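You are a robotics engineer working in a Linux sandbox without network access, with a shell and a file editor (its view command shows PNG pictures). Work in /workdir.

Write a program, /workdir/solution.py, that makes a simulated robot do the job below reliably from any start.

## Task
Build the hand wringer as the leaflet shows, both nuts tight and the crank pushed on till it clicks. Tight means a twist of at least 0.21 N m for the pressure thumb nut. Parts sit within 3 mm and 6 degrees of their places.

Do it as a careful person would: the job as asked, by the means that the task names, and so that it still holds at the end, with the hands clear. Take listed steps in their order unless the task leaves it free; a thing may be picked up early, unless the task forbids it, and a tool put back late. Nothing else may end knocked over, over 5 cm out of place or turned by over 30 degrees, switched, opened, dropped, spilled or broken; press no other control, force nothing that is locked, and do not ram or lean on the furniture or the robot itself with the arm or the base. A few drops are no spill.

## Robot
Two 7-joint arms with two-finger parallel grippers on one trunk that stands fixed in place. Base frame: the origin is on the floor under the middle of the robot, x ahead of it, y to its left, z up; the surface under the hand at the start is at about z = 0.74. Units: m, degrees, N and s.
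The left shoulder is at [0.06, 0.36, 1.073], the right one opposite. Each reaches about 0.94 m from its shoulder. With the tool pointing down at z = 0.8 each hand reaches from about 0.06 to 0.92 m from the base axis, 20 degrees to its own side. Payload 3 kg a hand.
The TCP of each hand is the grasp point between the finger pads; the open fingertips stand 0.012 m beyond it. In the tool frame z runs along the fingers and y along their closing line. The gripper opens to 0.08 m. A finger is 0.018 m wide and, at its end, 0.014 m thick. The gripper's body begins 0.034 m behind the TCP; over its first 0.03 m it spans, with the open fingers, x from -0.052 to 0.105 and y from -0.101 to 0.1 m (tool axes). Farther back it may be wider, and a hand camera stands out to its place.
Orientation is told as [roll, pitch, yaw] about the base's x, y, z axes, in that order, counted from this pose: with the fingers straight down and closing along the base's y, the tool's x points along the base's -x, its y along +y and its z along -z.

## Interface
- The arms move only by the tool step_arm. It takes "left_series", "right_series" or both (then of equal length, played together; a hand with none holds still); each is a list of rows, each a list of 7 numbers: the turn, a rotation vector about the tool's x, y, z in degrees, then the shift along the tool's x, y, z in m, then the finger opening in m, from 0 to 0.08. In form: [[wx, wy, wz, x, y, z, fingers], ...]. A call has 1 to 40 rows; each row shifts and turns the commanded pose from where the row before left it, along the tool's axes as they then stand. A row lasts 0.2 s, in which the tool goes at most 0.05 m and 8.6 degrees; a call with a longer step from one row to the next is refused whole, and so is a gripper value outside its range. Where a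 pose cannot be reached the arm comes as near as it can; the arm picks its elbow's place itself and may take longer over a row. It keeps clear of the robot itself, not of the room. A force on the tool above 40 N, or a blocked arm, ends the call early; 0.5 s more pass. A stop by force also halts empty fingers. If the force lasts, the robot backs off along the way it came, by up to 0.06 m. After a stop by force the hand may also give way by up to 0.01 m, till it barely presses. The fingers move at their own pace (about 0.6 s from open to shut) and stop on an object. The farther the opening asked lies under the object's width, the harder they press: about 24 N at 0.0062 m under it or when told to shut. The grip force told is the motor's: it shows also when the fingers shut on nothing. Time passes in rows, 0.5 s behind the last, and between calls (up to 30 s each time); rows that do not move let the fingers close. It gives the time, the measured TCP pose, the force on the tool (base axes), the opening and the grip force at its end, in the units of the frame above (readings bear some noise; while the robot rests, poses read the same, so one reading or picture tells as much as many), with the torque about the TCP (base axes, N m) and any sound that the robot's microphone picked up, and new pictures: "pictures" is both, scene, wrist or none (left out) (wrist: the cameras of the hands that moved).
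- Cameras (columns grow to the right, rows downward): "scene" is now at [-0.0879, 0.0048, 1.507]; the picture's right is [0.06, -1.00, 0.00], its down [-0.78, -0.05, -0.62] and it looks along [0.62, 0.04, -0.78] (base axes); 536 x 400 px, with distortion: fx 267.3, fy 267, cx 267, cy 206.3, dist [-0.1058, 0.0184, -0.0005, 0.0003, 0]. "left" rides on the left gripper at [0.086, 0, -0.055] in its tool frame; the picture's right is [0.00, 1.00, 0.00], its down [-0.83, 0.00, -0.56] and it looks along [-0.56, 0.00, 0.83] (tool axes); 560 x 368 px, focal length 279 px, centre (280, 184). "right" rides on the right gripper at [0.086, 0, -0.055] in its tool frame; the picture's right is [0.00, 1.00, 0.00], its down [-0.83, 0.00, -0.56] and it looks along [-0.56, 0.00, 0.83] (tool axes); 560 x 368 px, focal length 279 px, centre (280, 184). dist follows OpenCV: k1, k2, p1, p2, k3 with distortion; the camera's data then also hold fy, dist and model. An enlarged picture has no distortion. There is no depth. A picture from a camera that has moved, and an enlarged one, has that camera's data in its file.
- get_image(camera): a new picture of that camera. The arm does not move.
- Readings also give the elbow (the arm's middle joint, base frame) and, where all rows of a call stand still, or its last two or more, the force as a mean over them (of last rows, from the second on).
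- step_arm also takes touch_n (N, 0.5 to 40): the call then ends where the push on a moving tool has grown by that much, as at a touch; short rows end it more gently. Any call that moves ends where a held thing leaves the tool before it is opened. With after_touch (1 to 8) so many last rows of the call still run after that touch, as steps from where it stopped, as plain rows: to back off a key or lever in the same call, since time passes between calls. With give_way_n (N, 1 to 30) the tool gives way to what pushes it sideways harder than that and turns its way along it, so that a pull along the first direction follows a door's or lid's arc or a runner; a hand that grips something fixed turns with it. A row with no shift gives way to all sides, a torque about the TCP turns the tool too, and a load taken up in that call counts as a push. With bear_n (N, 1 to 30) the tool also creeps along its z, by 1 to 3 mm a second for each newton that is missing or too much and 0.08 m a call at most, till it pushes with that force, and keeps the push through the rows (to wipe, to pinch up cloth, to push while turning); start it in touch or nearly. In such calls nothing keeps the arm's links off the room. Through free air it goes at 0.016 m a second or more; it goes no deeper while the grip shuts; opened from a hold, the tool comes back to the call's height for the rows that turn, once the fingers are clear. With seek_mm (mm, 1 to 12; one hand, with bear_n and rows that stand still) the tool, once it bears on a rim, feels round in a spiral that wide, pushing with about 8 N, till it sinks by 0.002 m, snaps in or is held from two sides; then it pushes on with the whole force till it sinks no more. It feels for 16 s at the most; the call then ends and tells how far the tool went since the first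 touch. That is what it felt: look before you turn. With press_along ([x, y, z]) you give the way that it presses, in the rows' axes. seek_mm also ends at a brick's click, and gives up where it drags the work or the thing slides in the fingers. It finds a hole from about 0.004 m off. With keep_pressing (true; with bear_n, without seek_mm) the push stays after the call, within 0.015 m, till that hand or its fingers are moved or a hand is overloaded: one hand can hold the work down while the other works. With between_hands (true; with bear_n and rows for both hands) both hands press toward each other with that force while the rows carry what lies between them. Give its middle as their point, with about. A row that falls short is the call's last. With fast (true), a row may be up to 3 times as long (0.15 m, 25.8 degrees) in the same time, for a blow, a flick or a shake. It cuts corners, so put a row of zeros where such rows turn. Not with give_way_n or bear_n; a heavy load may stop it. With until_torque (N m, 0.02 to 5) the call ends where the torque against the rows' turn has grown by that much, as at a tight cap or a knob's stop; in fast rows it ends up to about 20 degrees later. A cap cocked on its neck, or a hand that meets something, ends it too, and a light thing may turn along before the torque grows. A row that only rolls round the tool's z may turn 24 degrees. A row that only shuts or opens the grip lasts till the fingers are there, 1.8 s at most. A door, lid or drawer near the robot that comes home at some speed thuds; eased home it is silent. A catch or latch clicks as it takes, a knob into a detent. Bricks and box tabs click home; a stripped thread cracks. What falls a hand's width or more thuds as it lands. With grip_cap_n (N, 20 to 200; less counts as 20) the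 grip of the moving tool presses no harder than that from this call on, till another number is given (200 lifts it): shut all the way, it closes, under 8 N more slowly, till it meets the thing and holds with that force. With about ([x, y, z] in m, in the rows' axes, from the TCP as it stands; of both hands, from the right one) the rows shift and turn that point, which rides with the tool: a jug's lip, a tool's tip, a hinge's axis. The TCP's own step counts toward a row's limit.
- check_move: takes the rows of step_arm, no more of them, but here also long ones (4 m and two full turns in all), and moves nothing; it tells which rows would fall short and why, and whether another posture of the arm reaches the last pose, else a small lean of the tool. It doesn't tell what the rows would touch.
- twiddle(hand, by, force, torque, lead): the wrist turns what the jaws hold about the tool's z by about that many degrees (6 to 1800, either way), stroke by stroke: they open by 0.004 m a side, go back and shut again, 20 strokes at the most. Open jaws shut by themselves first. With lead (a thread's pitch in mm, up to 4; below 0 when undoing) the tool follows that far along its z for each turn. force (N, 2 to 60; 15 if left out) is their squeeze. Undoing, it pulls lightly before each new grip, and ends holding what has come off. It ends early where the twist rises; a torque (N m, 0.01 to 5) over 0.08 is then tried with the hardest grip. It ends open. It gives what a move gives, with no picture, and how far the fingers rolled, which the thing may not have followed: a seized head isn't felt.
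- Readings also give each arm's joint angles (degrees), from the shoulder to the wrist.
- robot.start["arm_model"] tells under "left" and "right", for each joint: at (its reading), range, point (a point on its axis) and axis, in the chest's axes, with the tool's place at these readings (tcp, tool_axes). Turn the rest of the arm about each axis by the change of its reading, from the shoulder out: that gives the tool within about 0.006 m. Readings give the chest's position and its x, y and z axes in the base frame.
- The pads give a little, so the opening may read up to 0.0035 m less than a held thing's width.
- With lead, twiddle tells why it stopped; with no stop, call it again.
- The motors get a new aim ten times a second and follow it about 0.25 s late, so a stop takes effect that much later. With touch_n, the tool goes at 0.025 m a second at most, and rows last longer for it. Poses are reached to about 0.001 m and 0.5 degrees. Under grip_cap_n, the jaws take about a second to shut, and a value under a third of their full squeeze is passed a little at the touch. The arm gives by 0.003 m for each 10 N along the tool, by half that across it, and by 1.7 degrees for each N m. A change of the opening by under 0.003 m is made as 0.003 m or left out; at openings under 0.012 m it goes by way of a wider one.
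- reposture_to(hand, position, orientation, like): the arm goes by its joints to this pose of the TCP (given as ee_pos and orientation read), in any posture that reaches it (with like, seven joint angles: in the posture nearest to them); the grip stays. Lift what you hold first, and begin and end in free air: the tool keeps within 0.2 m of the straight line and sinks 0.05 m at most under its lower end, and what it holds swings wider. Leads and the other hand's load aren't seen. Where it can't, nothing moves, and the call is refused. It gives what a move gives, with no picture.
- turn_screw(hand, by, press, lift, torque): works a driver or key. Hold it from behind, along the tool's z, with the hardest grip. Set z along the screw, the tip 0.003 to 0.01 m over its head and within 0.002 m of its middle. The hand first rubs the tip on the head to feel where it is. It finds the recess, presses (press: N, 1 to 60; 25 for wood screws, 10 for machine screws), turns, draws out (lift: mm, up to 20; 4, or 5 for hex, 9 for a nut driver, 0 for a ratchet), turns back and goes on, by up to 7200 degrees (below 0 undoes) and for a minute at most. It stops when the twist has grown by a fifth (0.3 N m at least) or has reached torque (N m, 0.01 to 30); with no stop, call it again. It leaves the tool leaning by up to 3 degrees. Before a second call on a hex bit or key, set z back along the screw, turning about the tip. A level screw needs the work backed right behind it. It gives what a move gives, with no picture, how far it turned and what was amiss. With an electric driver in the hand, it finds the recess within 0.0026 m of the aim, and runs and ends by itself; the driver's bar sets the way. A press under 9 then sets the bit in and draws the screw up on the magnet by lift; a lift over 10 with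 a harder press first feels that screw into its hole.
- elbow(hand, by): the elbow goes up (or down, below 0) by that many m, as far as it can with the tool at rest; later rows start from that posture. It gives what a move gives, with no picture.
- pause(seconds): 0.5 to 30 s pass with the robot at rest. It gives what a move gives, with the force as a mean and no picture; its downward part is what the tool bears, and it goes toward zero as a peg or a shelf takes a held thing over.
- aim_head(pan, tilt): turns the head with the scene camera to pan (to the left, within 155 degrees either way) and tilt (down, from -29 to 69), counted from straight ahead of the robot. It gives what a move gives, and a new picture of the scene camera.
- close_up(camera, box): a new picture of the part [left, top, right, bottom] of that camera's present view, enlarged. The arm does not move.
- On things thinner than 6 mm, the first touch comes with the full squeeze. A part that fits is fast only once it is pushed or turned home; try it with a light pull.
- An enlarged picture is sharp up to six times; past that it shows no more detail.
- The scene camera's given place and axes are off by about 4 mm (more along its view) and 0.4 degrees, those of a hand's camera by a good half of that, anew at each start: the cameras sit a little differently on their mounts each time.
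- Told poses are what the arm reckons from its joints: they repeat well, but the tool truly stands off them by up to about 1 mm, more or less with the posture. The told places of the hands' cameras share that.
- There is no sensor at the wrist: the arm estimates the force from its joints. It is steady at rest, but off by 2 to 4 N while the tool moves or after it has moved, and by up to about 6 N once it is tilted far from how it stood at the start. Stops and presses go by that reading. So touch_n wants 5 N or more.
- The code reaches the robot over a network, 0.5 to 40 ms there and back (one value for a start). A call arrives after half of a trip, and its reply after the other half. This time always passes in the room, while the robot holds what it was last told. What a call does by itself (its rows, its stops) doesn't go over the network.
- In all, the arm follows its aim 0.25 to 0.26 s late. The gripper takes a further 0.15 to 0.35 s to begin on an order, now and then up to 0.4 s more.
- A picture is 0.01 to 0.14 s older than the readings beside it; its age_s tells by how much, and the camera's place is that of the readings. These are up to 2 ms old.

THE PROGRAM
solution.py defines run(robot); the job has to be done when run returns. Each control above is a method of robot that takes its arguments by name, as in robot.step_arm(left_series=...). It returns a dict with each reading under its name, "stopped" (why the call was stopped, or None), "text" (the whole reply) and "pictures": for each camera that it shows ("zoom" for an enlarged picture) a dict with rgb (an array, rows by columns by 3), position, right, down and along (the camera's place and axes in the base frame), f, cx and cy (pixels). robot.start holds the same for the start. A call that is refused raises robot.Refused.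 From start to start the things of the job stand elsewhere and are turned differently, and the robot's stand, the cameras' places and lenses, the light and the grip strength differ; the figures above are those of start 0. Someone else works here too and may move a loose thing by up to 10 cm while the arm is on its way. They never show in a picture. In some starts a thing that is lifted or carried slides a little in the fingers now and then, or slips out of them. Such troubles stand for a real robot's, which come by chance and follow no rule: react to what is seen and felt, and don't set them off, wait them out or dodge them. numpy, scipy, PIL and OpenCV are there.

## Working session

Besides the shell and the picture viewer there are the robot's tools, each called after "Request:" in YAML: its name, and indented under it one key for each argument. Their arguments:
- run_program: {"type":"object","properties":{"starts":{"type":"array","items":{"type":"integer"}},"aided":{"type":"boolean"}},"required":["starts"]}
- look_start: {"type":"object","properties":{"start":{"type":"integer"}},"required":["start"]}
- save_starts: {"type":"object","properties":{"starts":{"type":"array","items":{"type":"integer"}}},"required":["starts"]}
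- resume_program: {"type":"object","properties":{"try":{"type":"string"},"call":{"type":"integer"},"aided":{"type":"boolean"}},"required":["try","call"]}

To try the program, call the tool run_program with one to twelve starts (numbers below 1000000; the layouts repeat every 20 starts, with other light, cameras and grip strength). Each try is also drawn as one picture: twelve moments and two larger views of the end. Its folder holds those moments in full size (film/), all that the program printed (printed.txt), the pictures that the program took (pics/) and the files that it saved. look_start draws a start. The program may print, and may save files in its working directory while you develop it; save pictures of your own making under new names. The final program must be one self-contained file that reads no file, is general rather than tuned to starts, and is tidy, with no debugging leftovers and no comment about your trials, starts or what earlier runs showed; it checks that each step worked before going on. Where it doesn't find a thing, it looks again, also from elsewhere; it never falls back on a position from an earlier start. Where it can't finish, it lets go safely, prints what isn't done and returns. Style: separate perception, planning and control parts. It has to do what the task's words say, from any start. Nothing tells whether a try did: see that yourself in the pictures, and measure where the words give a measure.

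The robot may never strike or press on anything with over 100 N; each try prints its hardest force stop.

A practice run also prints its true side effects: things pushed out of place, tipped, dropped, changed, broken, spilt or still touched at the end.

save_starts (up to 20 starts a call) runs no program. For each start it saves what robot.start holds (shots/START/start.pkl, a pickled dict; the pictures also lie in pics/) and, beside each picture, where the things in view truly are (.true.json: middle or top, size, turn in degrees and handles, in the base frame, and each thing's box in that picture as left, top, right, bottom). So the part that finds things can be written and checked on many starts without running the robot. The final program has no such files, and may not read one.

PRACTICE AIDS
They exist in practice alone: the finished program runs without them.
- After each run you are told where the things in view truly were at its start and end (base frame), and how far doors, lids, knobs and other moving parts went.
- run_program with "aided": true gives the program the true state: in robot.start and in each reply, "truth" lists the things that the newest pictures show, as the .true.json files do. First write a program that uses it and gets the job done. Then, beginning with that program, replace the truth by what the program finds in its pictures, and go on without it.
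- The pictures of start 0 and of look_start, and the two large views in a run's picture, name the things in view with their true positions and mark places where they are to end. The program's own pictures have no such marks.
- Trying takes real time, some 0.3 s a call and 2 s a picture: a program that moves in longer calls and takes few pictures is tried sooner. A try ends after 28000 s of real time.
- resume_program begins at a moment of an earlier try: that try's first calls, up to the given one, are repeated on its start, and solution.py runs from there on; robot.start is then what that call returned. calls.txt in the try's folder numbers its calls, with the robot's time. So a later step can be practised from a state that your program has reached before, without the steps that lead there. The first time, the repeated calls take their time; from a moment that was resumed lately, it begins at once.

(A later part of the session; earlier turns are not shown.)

Request:
run_program:
  starts: [84,85,86,87,88,89,90,91,92,93]

```text
start 84: the program ran to its end; ended at 1425 s after 940 calls; force stops 0; side effects: none; picture: runs/028_start84/film.png
truly, at the start (base frame, m): wringer bed middle [0.566, 0.051, 0.815], turned 137.0 degrees; lower bearing block middle [0.447, 0.5, 0.768], turned -130.0 degrees; middle bearing block middle [0.473, 0.335, 0.767], turned -58.0 degrees; top bearing block middle [0.461, 0.412, 0.758], turned -18.0 degrees; rubber buffer middle [0.394, 0.118, 0.746], turned -81.0 degrees; lower bearing block middle [0.428, -0.378, 0.766], turned 138.0 degrees; middle bearing block middle [0.446, -0.203, 0.767], turned -90.0 degrees; top bearing block middle [0.446, -0.259, 0.758], turned -90.0 degrees; rubber buffer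 middle [0.447, -0.315, 0.755], turned -90.0 degrees; drip tray middle [0.533, -0.183, 0.756], turned -90.0 degrees; cream drive roller middle [0.613, -0.239, 0.767], turned 0.0 degrees; red top roller middle [0.621, 0.389, 0.767], turned 5.0 degrees; top bar middle [0.542, 0.382, 0.755], turned -85.0 degrees; pressure thumb nut middle [0.376, 0.046, 0.747], turned 156.0 degrees; pressure thumb nut middle [0.345, -0.004, 0.747], turned 93.0 degrees; crank middle [0.533, -0.324, 0.759], turned 67.0 degrees
truly, at the end (base frame, m): wringer bed middle [0.566, 0.05, 0.815], turned 137.0 degrees; lower bearing block middle [0.494, 0.118, 0.779], turned 136.0 degrees; middle bearing block middle [0.494, 0.118, 0.816], turned 137.0 degrees; top bearing block middle [0.494, 0.118, 0.843], turned -43.0 degrees; rubber buffer middle [0.495, 0.118, 0.858], turned 137.0 degrees; lower bearing block middle [0.637, -0.017, 0.779], turned 137.0 degrees; middle bearing block middle [0.637, -0.018, 0.816], turned -43.0 degrees; rubber buffer middle [0.637, -0.017, 0.858], turned -43.0 degrees; drip tray middle [0.565, 0.05, 0.767], turned -43.0 degrees; cream drive roller middle [0.561, 0.056, 0.797], turned 47.0 degrees; red top roller middle [0.565, 0.05, 0.834], turned 47.0 degrees; top bar middle [0.565, 0.05, 0.87], turned -44.0 degrees; pressure thumb nut middle [0.482, 0.104, 0.883], turned 100.0 degrees; pressure thumb nut middle [0.649, -0.004, 0.883], turned 35.0 degrees; crank middle [0.459, 0.151, 0.776], turned 47.0 degrees; striped t-shirt middle [0.568, -0.66, 0.772], its own corners (two of the hem, then the upper outer ends) [[0.489, -0.665, 0.741], [0.561, -0.656, 0.741], [0.618, -0.759, 0.741], [0.514, -0.584, 0.741]], the middle of its top edge [0.652, -0.683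, 0.745], 20% lying open
The wringer is built: both nuts are tight and the crank has clicked.
cpu 109 MB 434 misses 12 troubles 2

start 85: the program ran to its end; ended at 1533 s after 970 calls; force stops 0; side effects: none; picture: runs/028_start85/film.png
truly, at the start (base frame, m): wringer bed middle [0.654, 0.161, 0.815], turned -167.0 degrees; lower bearing block middle [0.485, 0.333, 0.768], turned 90.0 degrees; middle bearing block middle [0.568, 0.414, 0.767], turned -87.0 degrees; top bearing block middle [0.566, 0.47, 0.758], turned -87.0 degrees; rubber buffer middle [0.568, 0.365, 0.755], turned -174.0 degrees; lower bearing block middle [0.555, -0.025, 0.749], turned 73.0 degrees; middle bearing block middle [0.551, -0.154, 0.767], turned -88.0 degrees; top bearing block middle [0.554, -0.21, 0.758], turned -88.0 degrees; rubber buffer middle [0.556, -0.266, 0.755], turned -88.0 degrees; drip tray middle [0.637, -0.132, 0.756], turned -88.0 degrees; cream drive roller middle [0.719, -0.185, 0.767], turned 2.0 degrees; red top roller middle [0.733, 0.459, 0.767], turned 3.0 degrees; top bar middle [0.653, 0.455, 0.755], turned -87.0 degrees; pressure thumb nut middle [0.467, 0.176, 0.747], turned 120.0 degrees; pressure thumb nut middle [0.494, 0.072, 0.747], turned -47.0 degrees; crank middle [0.643, -0.273, 0.759], turned 69.0 degrees
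truly, at the end (base frame, m): wringer bed middle [0.654, 0.161, 0.815], turned -167.0 degrees; lower bearing block middle [0.559, 0.138, 0.779], turned 14.0 degrees; middle bearing block middle [0.75, 0.184, 0.816], turned -167.0 degrees; top bearing block middle [0.75, 0.184, 0.843], turned -167.0 degrees; rubber buffer middle [0.75, 0.184, 0.858], turned -167.0 degrees; lower bearing block middle [0.75, 0.184, 0.779], turned -167.0 degrees; middle bearing block middle [0.559, 0.138, 0.816], turned 14.0 degrees; top bearing block middle [0.559, 0.138, 0.843], turned 14.0 degrees; drip tray middle [0.655, 0.161, 0.767], turned 13.0 degrees; cream drive roller middle [0.647, 0.16, 0.797], turned 104.0 degrees; red top roller middle [0.655, 0.161, 0.834], turned 103.0 degrees; top bar middle [0.654, 0.16, 0.87], turned 13.0 degrees; pressure thumb nut middle [0.746, 0.201, 0.883], turned 62.0 degrees; pressure thumb nut middle [0.563, 0.12, 0.883], turned -21.0 degrees; crank middle [0.512, 0.126, 0.776], turned 104.0 degrees
The wringer is built: both nuts are tight and the crank has clicked.
cpu 125 MB 428 misses 3 troubles 1

start 86: the program ran to its end; ended at 1418 s after 944 calls; force stops 0; side effects: none; picture: runs/028_start86/film.png
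truly, at the start (base frame, m): wringer bed middle [0.675, 0.045, 0.815], turned 179.0 degrees; lower bearing block middle [0.619, 0.478, 0.764], turned -30.0 degrees; middle bearing block middle [0.598, 0.293, 0.767], turned -90.0 degrees; top bearing block middle [0.618, 0.343, 0.758], turned -123.0 degrees; rubber buffer middle [0.504, 0.076, 0.746], turned 43.0 degrees; lower bearing block middle [0.491, -0.355, 0.766], turned -51.0 degrees; middle bearing block middle [0.598, -0.253, 0.767], turned -90.0 degrees; top bearing block middle [0.598, -0.309, 0.758], turned -90.0 degrees; rubber buffer middle [0.598, -0.365, 0.755], turned -90.0 degrees; drip tray middle [0.685, -0.234, 0.756], turned -90.0 degrees; cream drive roller middle [0.765, -0.29, 0.767], turned 0.0 degrees; red top roller middle [0.764, 0.33, 0.767], turned 0.0 degrees; top bar middle [0.685, 0.33, 0.755], turned -90.0 degrees; pressure thumb nut middle [0.524, 0.363, 0.756], turned -47.0 degrees; pressure thumb nut middle [0.527, -0.184, 0.756], turned -86.0 degrees; crank middle [0.685, -0.375, 0.759], turned 67.0 degrees
truly, at the end (base frame, m): wringer bed middle [0.675, 0.045, 0.815], turned 179.0 degrees; lower bearing block middle [0.773, 0.044, 0.779], turned 179.0 degrees; middle bearing block middle [0.773, 0.043, 0.816], turned 179.0 degrees; top bearing block middle [0.773, 0.043, 0.843], turned 178.0 degrees; rubber buffer middle [0.772, 0.044, 0.858], turned -1.0 degrees; lower bearing block middle [0.576, 0.046, 0.779], turned -1.0 degrees; middle bearing block middle [0.576, 0.046, 0.816], turned -1.0 degrees; top bearing block middle [0.576, 0.046, 0.843], turned -1.0 degrees; rubber buffer middle [0.577, 0.047, 0.858], turned -1.0 degrees; drip tray middle [0.674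, 0.044, 0.769], turned -1.0 degrees; cream drive roller middle [0.667, 0.044, 0.797], turned -91.0 degrees; red top roller middle [0.675, 0.044, 0.834], turned 89.0 degrees; top bar middle [0.675, 0.045, 0.87], turned -1.0 degrees; pressure thumb nut middle [0.773, 0.062, 0.883], turned -111.0 degrees; pressure thumb nut middle [0.576, 0.029, 0.883], turned -141.0 degrees; crank middle [0.528, 0.046, 0.776], turned 89.0 degrees
The wringer is built: both nuts are tight and the crank has clicked.
cpu 113 MB 428 misses 0 troubles 4

start 87: the program ran to its end; ended at 1301 s after 862 calls; force stops 0; side effects: none; picture: runs/028_start87/film.png
truly, at the start (base frame, m): wringer bed middle [0.493, 0.019, 0.815], turned 101.0 degrees; lower bearing block middle [0.34, 0.46, 0.749], turned -163.0 degrees; middle bearing block middle [0.457, 0.329, 0.767], turned -94.0 degrees; top bearing block middle [0.479, 0.384, 0.758], turned -129.0 degrees; rubber buffer middle [0.382, 0.313, 0.755], turned 17.0 degrees; lower bearing block middle [0.389, -0.212, 0.768], turned -94.0 degrees; middle bearing block middle [0.448, -0.253, 0.767], turned -90.0 degrees; top bearing block middle [0.438, -0.33, 0.758], turned 95.0 degrees; rubber buffer middle [0.448, -0.365, 0.755], turned -90.0 degrees; drip tray middle [0.535, -0.234, 0.756], turned -90.0 degrees; cream drive roller middle [0.614, -0.29, 0.767], turned 0.0 degrees; red top roller middle [0.625, 0.356, 0.767], turned -4.0 degrees; top bar middle [0.546, 0.361, 0.755], turned -94.0 degrees; pressure thumb nut middle [0.368, -0.055, 0.747], turned -104.0 degrees; pressure thumb nut middle [0.427, -0.413, 0.756], turned 127.0 degrees; crank middle [0.534, -0.375, 0.759], turned 67.0 degrees
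truly, at the end (base frame, m): wringer bed middle [0.492, 0.019, 0.815], turned 101.0 degrees; lower bearing block middle [0.473, 0.115, 0.779], turned 101.0 degrees; middle bearing block middle [0.473, 0.115, 0.816], turned -79.0 degrees; top bearing block middle [0.473, 0.115, 0.843], turned -79.0 degrees; lower bearing block middle [0.512, -0.078, 0.779], turned -79.0 degrees; middle bearing block middle [0.512, -0.077, 0.816], turned -79.0 degrees; top bearing block middle [0.511, -0.078, 0.843], turned 101.0 degrees; rubber buffer middle [0.473, 0.115, 0.858], turned -79.0 degrees; drip tray middle [0.493, 0.02, 0.767], turned -79.0 degrees; cream drive roller middle [0.494, 0.011, 0.797], turned 12.0 degrees; red top roller middle [0.492, 0.019, 0.834], turned 12.0 degrees; top bar middle [0.492, 0.019, 0.87], turned -79.0 degrees; pressure thumb nut middle [0.456, 0.111, 0.883], turned -102.0 degrees; pressure thumb nut middle [0.529, -0.074, 0.883], turned -105.0 degrees; crank middle [0.543, -0.121, 0.798], turned 12.0 degrees; striped t-shirt middle [0.568, -0.711, 0.772], its own corners (two of the hem, then the upper outer ends) [[0.489, -0.715, 0.741], [0.561, -0.707, 0.741], [0.617, -0.809, 0.741], [0.513, -0.634, 0.741]], the middle of its top edge [0.652, -0.733, 0.745], 20% lying open
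The wringer is built: both nuts are tight and the crank has clicked.
cpu 80 MB 424 misses 0 troubles 1

start 88: the program ran to its end; ended at 1242 s after 798 calls; force stops 0; side effects: none; picture: runs/028_start88/film.png
truly, at the start (base frame, m): wringer bed middle [0.567, 0.055, 0.815], turned -84.0 degrees; lower bearing block middle [0.376, 0.074, 0.759], turned -147.0 degrees; middle bearing block middle [0.457, 0.29, 0.767], turned -86.0 degrees; top bearing block middle [0.462, 0.371, 0.758], turned 173.0 degrees; rubber buffer middle [0.364, 0.243, 0.755], turned 131.0 degrees; lower bearing block middle [0.566, -0.1, 0.759], turned -86.0 degrees; middle bearing block middle [0.448, -0.253, 0.767], turned -90.0 degrees; top bearing block middle [0.448, -0.309, 0.758], turned -90.0 degrees; rubber buffer middle [0.448, -0.365, 0.755], turned -90.0 degrees; drip tray middle [0.535, -0.234, 0.756], turned -90.0 degrees; cream drive roller middle [0.614, -0.291, 0.767], turned 0.0 degrees; red top roller middle [0.62, 0.338, 0.767], turned 4.0 degrees; top bar middle [0.541, 0.333, 0.755], turned -86.0 degrees; pressure thumb nut middle [0.455, 0.134, 0.747], turned -123.0 degrees; pressure thumb nut middle [0.358, -0.374, 0.756], turned 136.0 degrees; crank middle [0.534, -0.375, 0.759], turned 67.0 degrees
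truly, at the end (base frame, m): wringer bed middle [0.567, 0.055, 0.815], turned -84.0 degrees; lower bearing block middle [0.556, 0.153, 0.779], turned -84.0 degrees; middle bearing block middle [0.556, 0.153, 0.816], turned -84.0 degrees; top bearing block middle [0.557, 0.153, 0.843], turned -84.0 degrees; lower bearing block middle [0.577, -0.042, 0.779], turned -84.0 degrees; middle bearing block middle [0.576, -0.042, 0.816], turned -84.0 degrees; top bearing block middle [0.576, -0.043, 0.843], turned -84.0 degrees; rubber buffer middle [0.557, 0.153, 0.858], turned -83.0 degrees; drip tray middle [0.567, 0.057, 0.767], turned -84.0 degrees; cream drive roller middle [0.568, 0.048, 0.797], turned -174.0 degrees; red top roller middle [0.565, 0.056, 0.834], turned 6.0 degrees; top bar middle [0.566, 0.055, 0.87], turned -84.0 degrees; pressure thumb nut middle [0.539, 0.151, 0.883], turned 174.0 degrees; pressure thumb nut middle [0.595, -0.04, 0.883], turned 97.0 degrees; crank middle [0.603, -0.088, 0.792], turned -174.0 degrees; striped t-shirt middle [0.568, -0.711, 0.772], its own corners (two of the hem, then the upper outer ends) [[0.489, -0.715, 0.741], [0.561, -0.707, 0.741], [0.617, -0.809, 0.741], [0.513, -0.634, 0.741]], the middle of its top edge [0.652, -0.733, 0.745], 20% lying open
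The wringer is built: both nuts are tight and the crank has clicked.
cpu 80 MB 412 misses 1 troubles 0

start 89: the program ran to its end; ended at 1333 s after 862 calls; force stops 0; side effects: none; picture: runs/028_start89/film.png
truly, at the start (base frame, m): wringer bed middle [0.54, 0.145, 0.815], turned 179.0 degrees; lower bearing block middle [0.371, 0.286, 0.765], turned -23.0 degrees; middle bearing block middle [0.453, 0.398, 0.767], turned -86.0 degrees; top bearing block middle [0.443, 0.472, 0.758], turned 89.0 degrees; rubber buffer middle [0.342, 0.426, 0.752], turned -115.0 degrees; lower bearing block middle [0.357, 0.036, 0.759], turned 87.0 degrees; middle bearing block middle [0.444, -0.164, 0.767], turned 94.0 degrees; top bearing block middle [0.448, -0.209, 0.758], turned -90.0 degrees; rubber buffer middle [0.451, -0.279, 0.755], turned -102.0 degrees; drip tray middle [0.535, -0.134, 0.756], turned -90.0 degrees; cream drive roller middle [0.614, -0.19, 0.767], turned 0.0 degrees; red top roller middle [0.617, 0.445, 0.767], turned 4.0 degrees; top bar middle [0.538, 0.44, 0.755], turned -86.0 degrees; pressure thumb nut middle [0.36, 0.594, 0.747], turned 151.0 degrees; pressure thumb nut middle [0.529, -0.387, 0.747], turned 23.0 degrees; crank middle [0.535, -0.275, 0.759], turned 67.0 degrees
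truly, at the end (base frame, m): wringer bed middle [0.54, 0.145, 0.815], turned 178.0 degrees; lower bearing block middle [0.442, 0.148, 0.779], turned -2.0 degrees; middle bearing block middle [0.638, 0.142, 0.816], turned 178.0 degrees; top bearing block middle [0.638, 0.142, 0.843], turned -2.0 degrees; lower bearing block middle [0.638, 0.142, 0.779], turned -2.0 degrees; middle bearing block middle [0.442, 0.147, 0.816], turned 178.0 degrees; top bearing block middle [0.441, 0.148, 0.843], turned -1.0 degrees; rubber buffer middle [0.638, 0.142, 0.858], turned -2.0 degrees; drip tray middle [0.539, 0.145, 0.767], turned -1.0 degrees; cream drive roller middle [0.532, 0.145, 0.797], turned 88.0 degrees; red top roller middle [0.541, 0.145, 0.834], turned 88.0 degrees; top bar middle [0.539, 0.145, 0.87], turned -2.0 degrees; pressure thumb nut middle [0.638, 0.16, 0.883], turned 68.0 degrees; pressure thumb nut middle [0.441, 0.129, 0.883], turned 82.0 degrees; crank middle [0.393, 0.149, 0.776], turned 88.0 degrees; striped t-shirt middle [0.568, -0.61, 0.772], its own corners (two of the hem, then the upper outer ends) [[0.489, -0.615, 0.741], [0.561, -0.606, 0.741], [0.618, -0.709, 0.741], [0.513, -0.534, 0.741]], the middle of its top edge [0.652, -0.633, 0.745], 20% lying open
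The wringer is built: both nuts are tight and the crank has clicked.
cpu 95 MB 424 misses 5 troubles 0

start 90: the program ran to its end; ended at 1370 s after 862 calls; force stops 0; side effects: none; picture: runs/028_start90/film.png
truly, at the start (base frame, m): wringer bed middle [0.671, 0.072, 0.815], turned 56.0 degrees; lower bearing block middle [0.481, 0.157, 0.759], turned 176.0 degrees; middle bearing block middle [0.605, 0.343, 0.767], turned -82.0 degrees; top bearing block middle [0.597, 0.398, 0.758], turned -82.0 degrees; rubber buffer middle [0.572, 0.49, 0.755], turned 14.0 degrees; lower bearing block middle [0.508, -0.041, 0.759], turned 129.0 degrees; middle bearing block middle [0.598, -0.203, 0.767], turned -90.0 degrees; top bearing block middle [0.598, -0.259, 0.758], turned -90.0 degrees; rubber buffer middle [0.598, -0.315, 0.755], turned -90.0 degrees; drip tray middle [0.685, -0.184, 0.756], turned -90.0 degrees; cream drive roller middle [0.765, -0.24, 0.767], turned 0.0 degrees; red top roller middle [0.764, 0.402, 0.767], turned 8.0 degrees; top bar middle [0.686, 0.391, 0.755], turned -82.0 degrees; pressure thumb nut middle [0.52, 0.345, 0.756], turned 45.0 degrees; pressure thumb nut middle [0.811, -0.027, 0.747], turned 76.0 degrees; crank middle [0.685, -0.325, 0.759], turned 67.0 degrees
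truly, at the end (base frame, m): wringer bed middle [0.671, 0.072, 0.815], turned 56.0 degrees; lower bearing block middle [0.725, 0.154, 0.779], turned -123.0 degrees; middle bearing block middle [0.725, 0.154, 0.816], turned -124.0 degrees; top bearing block middle [0.725, 0.154, 0.843], turned -124.0 degrees; rubber buffer middle [0.725, 0.154, 0.858], turned 57.0 degrees; lower bearing block middle [0.616, -0.009, 0.779], turned -124.0 degrees; middle bearing block middle [0.616, -0.009, 0.816], turned 56.0 degrees; top bearing block middle [0.616, -0.009, 0.843], turned 56.0 degrees; rubber buffer middle [0.616, -0.009, 0.858], turned 56.0 degrees; drip tray middle [0.67, 0.072, 0.767], turned -124.0 degrees; cream drive roller middle [0.666, 0.066, 0.797], turned 146.0 degrees; red top roller middle [0.67, 0.072, 0.834], turned -34.0 degrees; top bar middle [0.671, 0.073, 0.87], turned -124.0 degrees; pressure thumb nut middle [0.71, 0.164, 0.883], turned -14.0 degrees; pressure thumb nut middle [0.631, -0.019, 0.883], turned 49.0 degrees; crank middle [0.588, -0.049, 0.776], turned 146.0 degrees
The wringer is built: both nuts are tight and the crank has clicked.
cpu 98 MB 427 misses 2 troubles 1

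start 91: the program ran to its end; ended at 1417 s after 938 calls; force stops 0; side effects: none; picture: runs/028_start91/film.png
truly, at the start (base frame, m): wringer bed middle [0.711, 0.21, 0.815], turned -41.0 degrees; lower bearing block middle [0.538, 0.142, 0.759], turned 164.0 degrees; middle bearing block middle [0.608, 0.453, 0.767], turned -86.0 degrees; top bearing block middle [0.604, 0.509, 0.758], turned -86.0 degrees; rubber buffer middle [0.562, 0.296, 0.746], turned -7.0 degrees; lower bearing block middle [0.619, 0.037, 0.759], turned 111.0 degrees; middle bearing block middle [0.598, -0.103, 0.767], turned -90.0 degrees; top bearing block middle [0.609, -0.141, 0.758], turned 100.0 degrees; rubber buffer middle [0.598, -0.215, 0.755], turned -90.0 degrees; drip tray middle [0.685, -0.084, 0.756], turned -90.0 degrees; cream drive roller middle [0.764, -0.14, 0.767], turned 0.0 degrees; red top roller middle [0.771, 0.502, 0.767], turned 4.0 degrees; top bar middle [0.692, 0.496, 0.755], turned -86.0 degrees; pressure thumb nut middle [0.478, 0.157, 0.747], turned 137.0 degrees; pressure thumb nut middle [0.497, 0.044, 0.747], turned 130.0 degrees; crank middle [0.685, -0.225, 0.759], turned 67.0 degrees
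truly, at the end (base frame, m): wringer bed middle [0.711, 0.21, 0.815], turned -41.0 degrees; lower bearing block middle [0.786, 0.146, 0.779], turned 139.0 degrees; middle bearing block middle [0.786, 0.146, 0.816], turned 139.0 degrees; top bearing block middle [0.637, 0.275, 0.843], turned 139.0 degrees; lower bearing block middle [0.637, 0.274, 0.779], turned 139.0 degrees; middle bearing block middle [0.637, 0.275, 0.816], turned 139.0 degrees; drip tray middle [0.712, 0.21, 0.767], turned -41.0 degrees; cream drive roller middle [0.706, 0.216, 0.797], turned 49.0 degrees; red top roller middle [0.712, 0.21, 0.834], turned 49.0 degrees; top bar middle [0.712, 0.21, 0.87], turned -41.0 degrees; pressure thumb nut middle [0.797, 0.16, 0.883], turned 129.0 degrees; pressure thumb nut middle [0.626, 0.261, 0.883], turned 102.0 degrees; crank middle [0.601, 0.307, 0.776], turned 49.0 degrees
The wringer is built: both nuts are tight and the crank has clicked.
cpu 101 MB 415 misses 6 troubles 1

start 92: the program ran to its end; ended at 1260 s after 837 calls; force stops 0; side effects: none; picture: runs/028_start92/film.png
truly, at the start (base frame, m): wringer bed middle [0.58, 0.122, 0.815], turned -90.0 degrees; lower bearing block middle [0.436, 0.028, 0.759], turned -17.0 degrees; middle bearing block middle [0.502, 0.362, 0.767], turned -87.0 degrees; top bearing block middle [0.526, 0.426, 0.758], turned -173.0 degrees; rubber buffer middle [0.392, 0.203, 0.746], turned 51.0 degrees; lower bearing block middle [0.401, -0.286, 0.768], turned -117.0 degrees; middle bearing block middle [0.516, -0.185, 0.767], turned 92.0 degrees; top bearing block middle [0.502, -0.229, 0.758], turned 65.0 degrees; rubber buffer middle [0.493, -0.296, 0.755], turned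 88.0 degrees; drip tray middle [0.585, -0.184, 0.756], turned -90.0 degrees; cream drive roller middle [0.665, -0.24, 0.767], turned 0.0 degrees; red top roller middle [0.666, 0.409, 0.767], turned 3.0 degrees; top bar middle [0.587, 0.404, 0.755], turned -87.0 degrees; pressure thumb nut middle [0.704, 0.183, 0.747], turned -82.0 degrees; pressure thumb nut middle [0.42, -0.425, 0.747], turned 105.0 degrees; crank middle [0.585, -0.325, 0.759], turned 67.0 degrees
truly, at the end (base frame, m): wringer bed middle [0.58, 0.122, 0.815], turned -90.0 degrees; lower bearing block middle [0.579, 0.024, 0.779], turned 90.0 degrees; middle bearing block middle [0.58, 0.221, 0.816], turned -90.0 degrees; rubber buffer middle [0.579, 0.22, 0.858], turned 90.0 degrees; lower bearing block middle [0.58, 0.221, 0.779], turned -90.0 degrees; middle bearing block middle [0.579, 0.024, 0.816], turned 90.0 degrees; top bearing block middle [0.58, 0.22, 0.843], turned 90.0 degrees; drip tray middle [0.58, 0.122, 0.767], turned -90.0 degrees; cream drive roller middle [0.58, 0.115, 0.797], turned 180.0 degrees; red top roller middle [0.579, 0.122, 0.834], turned 0.0 degrees; top bar middle [0.579, 0.121, 0.87], turned -90.0 degrees; pressure thumb nut middle [0.562, 0.22, 0.883], turned 177.0 degrees; pressure thumb nut middle [0.597, 0.024, 0.883], turned 145.0 degrees; crank middle [0.58, -0.024, 0.776], turned 180.0 degrees
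The wringer is built: both nuts are tight and the crank has clicked.
cpu 79 MB 415 misses 0 troubles 1

start 93: the program ran to its end; ended at 1285 s after 839 calls; force stops 0; side effects: none; picture: runs/028_start93/film.png
truly, at the start (base frame, m): wringer bed middle [0.463, -0.055, 0.815], turned 128.0 degrees; lower bearing block middle [0.629, 0.153, 0.759], turned -141.0 degrees; middle bearing block middle [0.398, 0.243, 0.767], turned -90.0 degrees; top bearing block middle [0.398, 0.299, 0.758], turned -90.0 degrees; rubber buffer middle [0.336, 0.115, 0.746], turned -150.0 degrees; lower bearing block middle [0.635, -0.163, 0.759], turned 38.0 degrees; middle bearing block middle [0.401, -0.312, 0.767], turned -88.0 degrees; top bearing block middle [0.404, -0.367, 0.758], turned -88.0 degrees; rubber buffer middle [0.405, -0.443, 0.755], turned -92.0 degrees; drip tray middle [0.488, -0.289, 0.756], turned -88.0 degrees; cream drive roller middle [0.569, -0.342, 0.767], turned 2.0 degrees; red top roller middle [0.564, 0.28, 0.767], turned 0.0 degrees; top bar middle [0.485, 0.28, 0.755], turned -90.0 degrees; pressure thumb nut middle [0.296, 0.043, 0.747], turned 61.0 degrees; pressure thumb nut middle [0.335, -0.44, 0.756], turned 30.0 degrees; crank middle [0.493, -0.43, 0.759], turned 69.0 degrees
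truly, at the end (base frame, m): wringer bed middle [0.462, -0.055, 0.815], turned 128.0 degrees; lower bearing block middle [0.402, 0.021, 0.779], turned 128.0 degrees; middle bearing block middle [0.401, 0.022, 0.816], turned 128.0 degrees; lower bearing block middle [0.523, -0.133, 0.779], turned 128.0 degrees; middle bearing block middle [0.523, -0.133, 0.816], turned -52.0 degrees; top bearing block middle [0.402, 0.022, 0.843], turned -52.0 degrees; drip tray middle [0.462, -0.054, 0.767], turned -52.0 degrees; cream drive roller middle [0.466, -0.062, 0.797], turned -142.0 degrees; red top roller middle [0.462, -0.056, 0.834], turned 38.0 degrees; top bar middle [0.462, -0.055, 0.87], turned -52.0 degrees; pressure thumb nut middle [0.387, 0.01, 0.883], turned -77.0 degrees; pressure thumb nut middle [0.537, -0.121, 0.883], turned 54.0 degrees; crank middle [0.553, -0.172, 0.776], turned -142.0 degrees; striped t-shirt middle [0.518, -0.76, 0.772], its own corners (two of the hem, then the upper outer ends) [[0.439, -0.765, 0.741], [0.511, -0.756, 0.741], [0.568, -0.859, 0.741], [0.464, -0.684, 0.741]], the middle of its top edge [0.602, -0.783, 0.745], 20% lying open; wringer crank board middle [0.455, -0.346, 0.747], turned -88.0 degrees
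The wringer is built: both nuts are tight and the crank has clicked.
cpu 83 MB 428 misses 0 troubles 1
```

```bash
cd /workdir; cat dev/tr.sh; dev/tr.sh 028 | cut -c1-200 | head -80
```

```text
#!/bin/bash
# tr.sh run-number [max lines]: troubles of each start
for d in /workdir/runs/$1_*; do echo "== ${d##*/} $(tail -1 $d/log.txt | cut -d' ' -f1-3)"; grep -E "TROUBLE|MISS|SLIDE|NOWAY|STOP|ASIDE|Error|Refused" $d/log.txt | cut -c1-120 | sed -E 's/ t[0-9]+ c[0-9]+//; s/TROUBLE in advance : /T /; s/ bearing block//g; s/ lead [0-9]+//' | awk '{k=$0; sub(/^\[[0-9]+\]/,"",k); if (c[k]++<2) printf "%s; ", $0} END {print ""}' | cut -c1-${2:-900}; done
== 028_start84 [940 t1425 c109]
[81] MISS lowbl depth 128.6; [87] MISS lowbl depth 129.0; [106] T a rubber buffer was taken for a lower; [224] SLIDE crero 0.84; [417] MISS rubbu depth 37.1; [424] MISS rubbu depth 21.7; [431] MISS ru
== 028_start85 [970 t1533 c125]
[86] NOWAY advance; [109] NOWAY advance; [363] SLIDE crero -1.3; [493] MISS rubbu depth 20.8; [532] MISS rubbu depth 22.3; [539] MISS rubbu depth 22.4; [915] T the crank is no longer under the hand; 
== 028_start86 [944 t1418 c113]
[132] T the drip tray is no longer under the hand; [143] NOWAY advance; [152]   STOP stopped in row 3 (right hand): the held thing left the tool; the commanded pose is now the measure; [153] T the dri
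== 028_start87 [862 t1301 c80]
[84] NOWAY advance; [507]   STOP stopped in row 3 (right hand): the held thing left the tool; the commanded pose is now the measure; [508] T the thumb nut left the fingers; 
== 028_start88 [798 t1242 c80]
[265] SLIDE redro -0.84; [463] MISS thunu depth 15.8; 
== 028_start89 [862 t1333 c95]
[193] SLIDE crero 1.3; [385] MISS rubbu depth 22.1; [391] MISS rubbu depth 37.1; [435] MISS rubbu depth 18.8; [441] MISS rubbu depth 35.5; [447] MISS rubbu depth 35.5; 
== 028_start90 [862 t1370 c98]
[71] MISS lowbl depth 112.5; [123] NOWAY advance; [350] MISS topbl depth 39.8; [495] NOWAY advance; [502] TROUBLE in take : the fingers met something on the way to the thumb nut; 
== 028_start91 [938 t1417 c101]
[111] MISS lowbl depth 128.0; [117] MISS lowbl depth 127.6; [123] MISS lowbl depth 127.9; [142] NOWAY advance; [169] T the drip tray is no longer under the hand; [214] NOWAY advance; [262] SLIDE crero
== 028_start92 [837 t1260 c79]
[118] NOWAY advance; [148]   STOP stopped in row 6 (left hand): the held thing left the tool; the commanded pose is now the measured; [149] T the drip tray left the fingers; 
== 028_start93 [839 t1285 c83]
[130]   STOP stopped in row 3 (right hand): the held thing left the tool; the commanded pose is now the measure; [131] T the drip tray left the fingers; [217] SLIDE crero 1.02; 
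```

```bash
cd /workdir; wc -l src/*
```

```text
   181 src/00_geometry.py
   316 src/10_models.py
   308 src/20_vision.py
   354 src/30_finding.py
   488 src/40_planning.py
   315 src/50_control.py
   218 src/60_looking.py
   378 src/70_job.py
  2558 total
```

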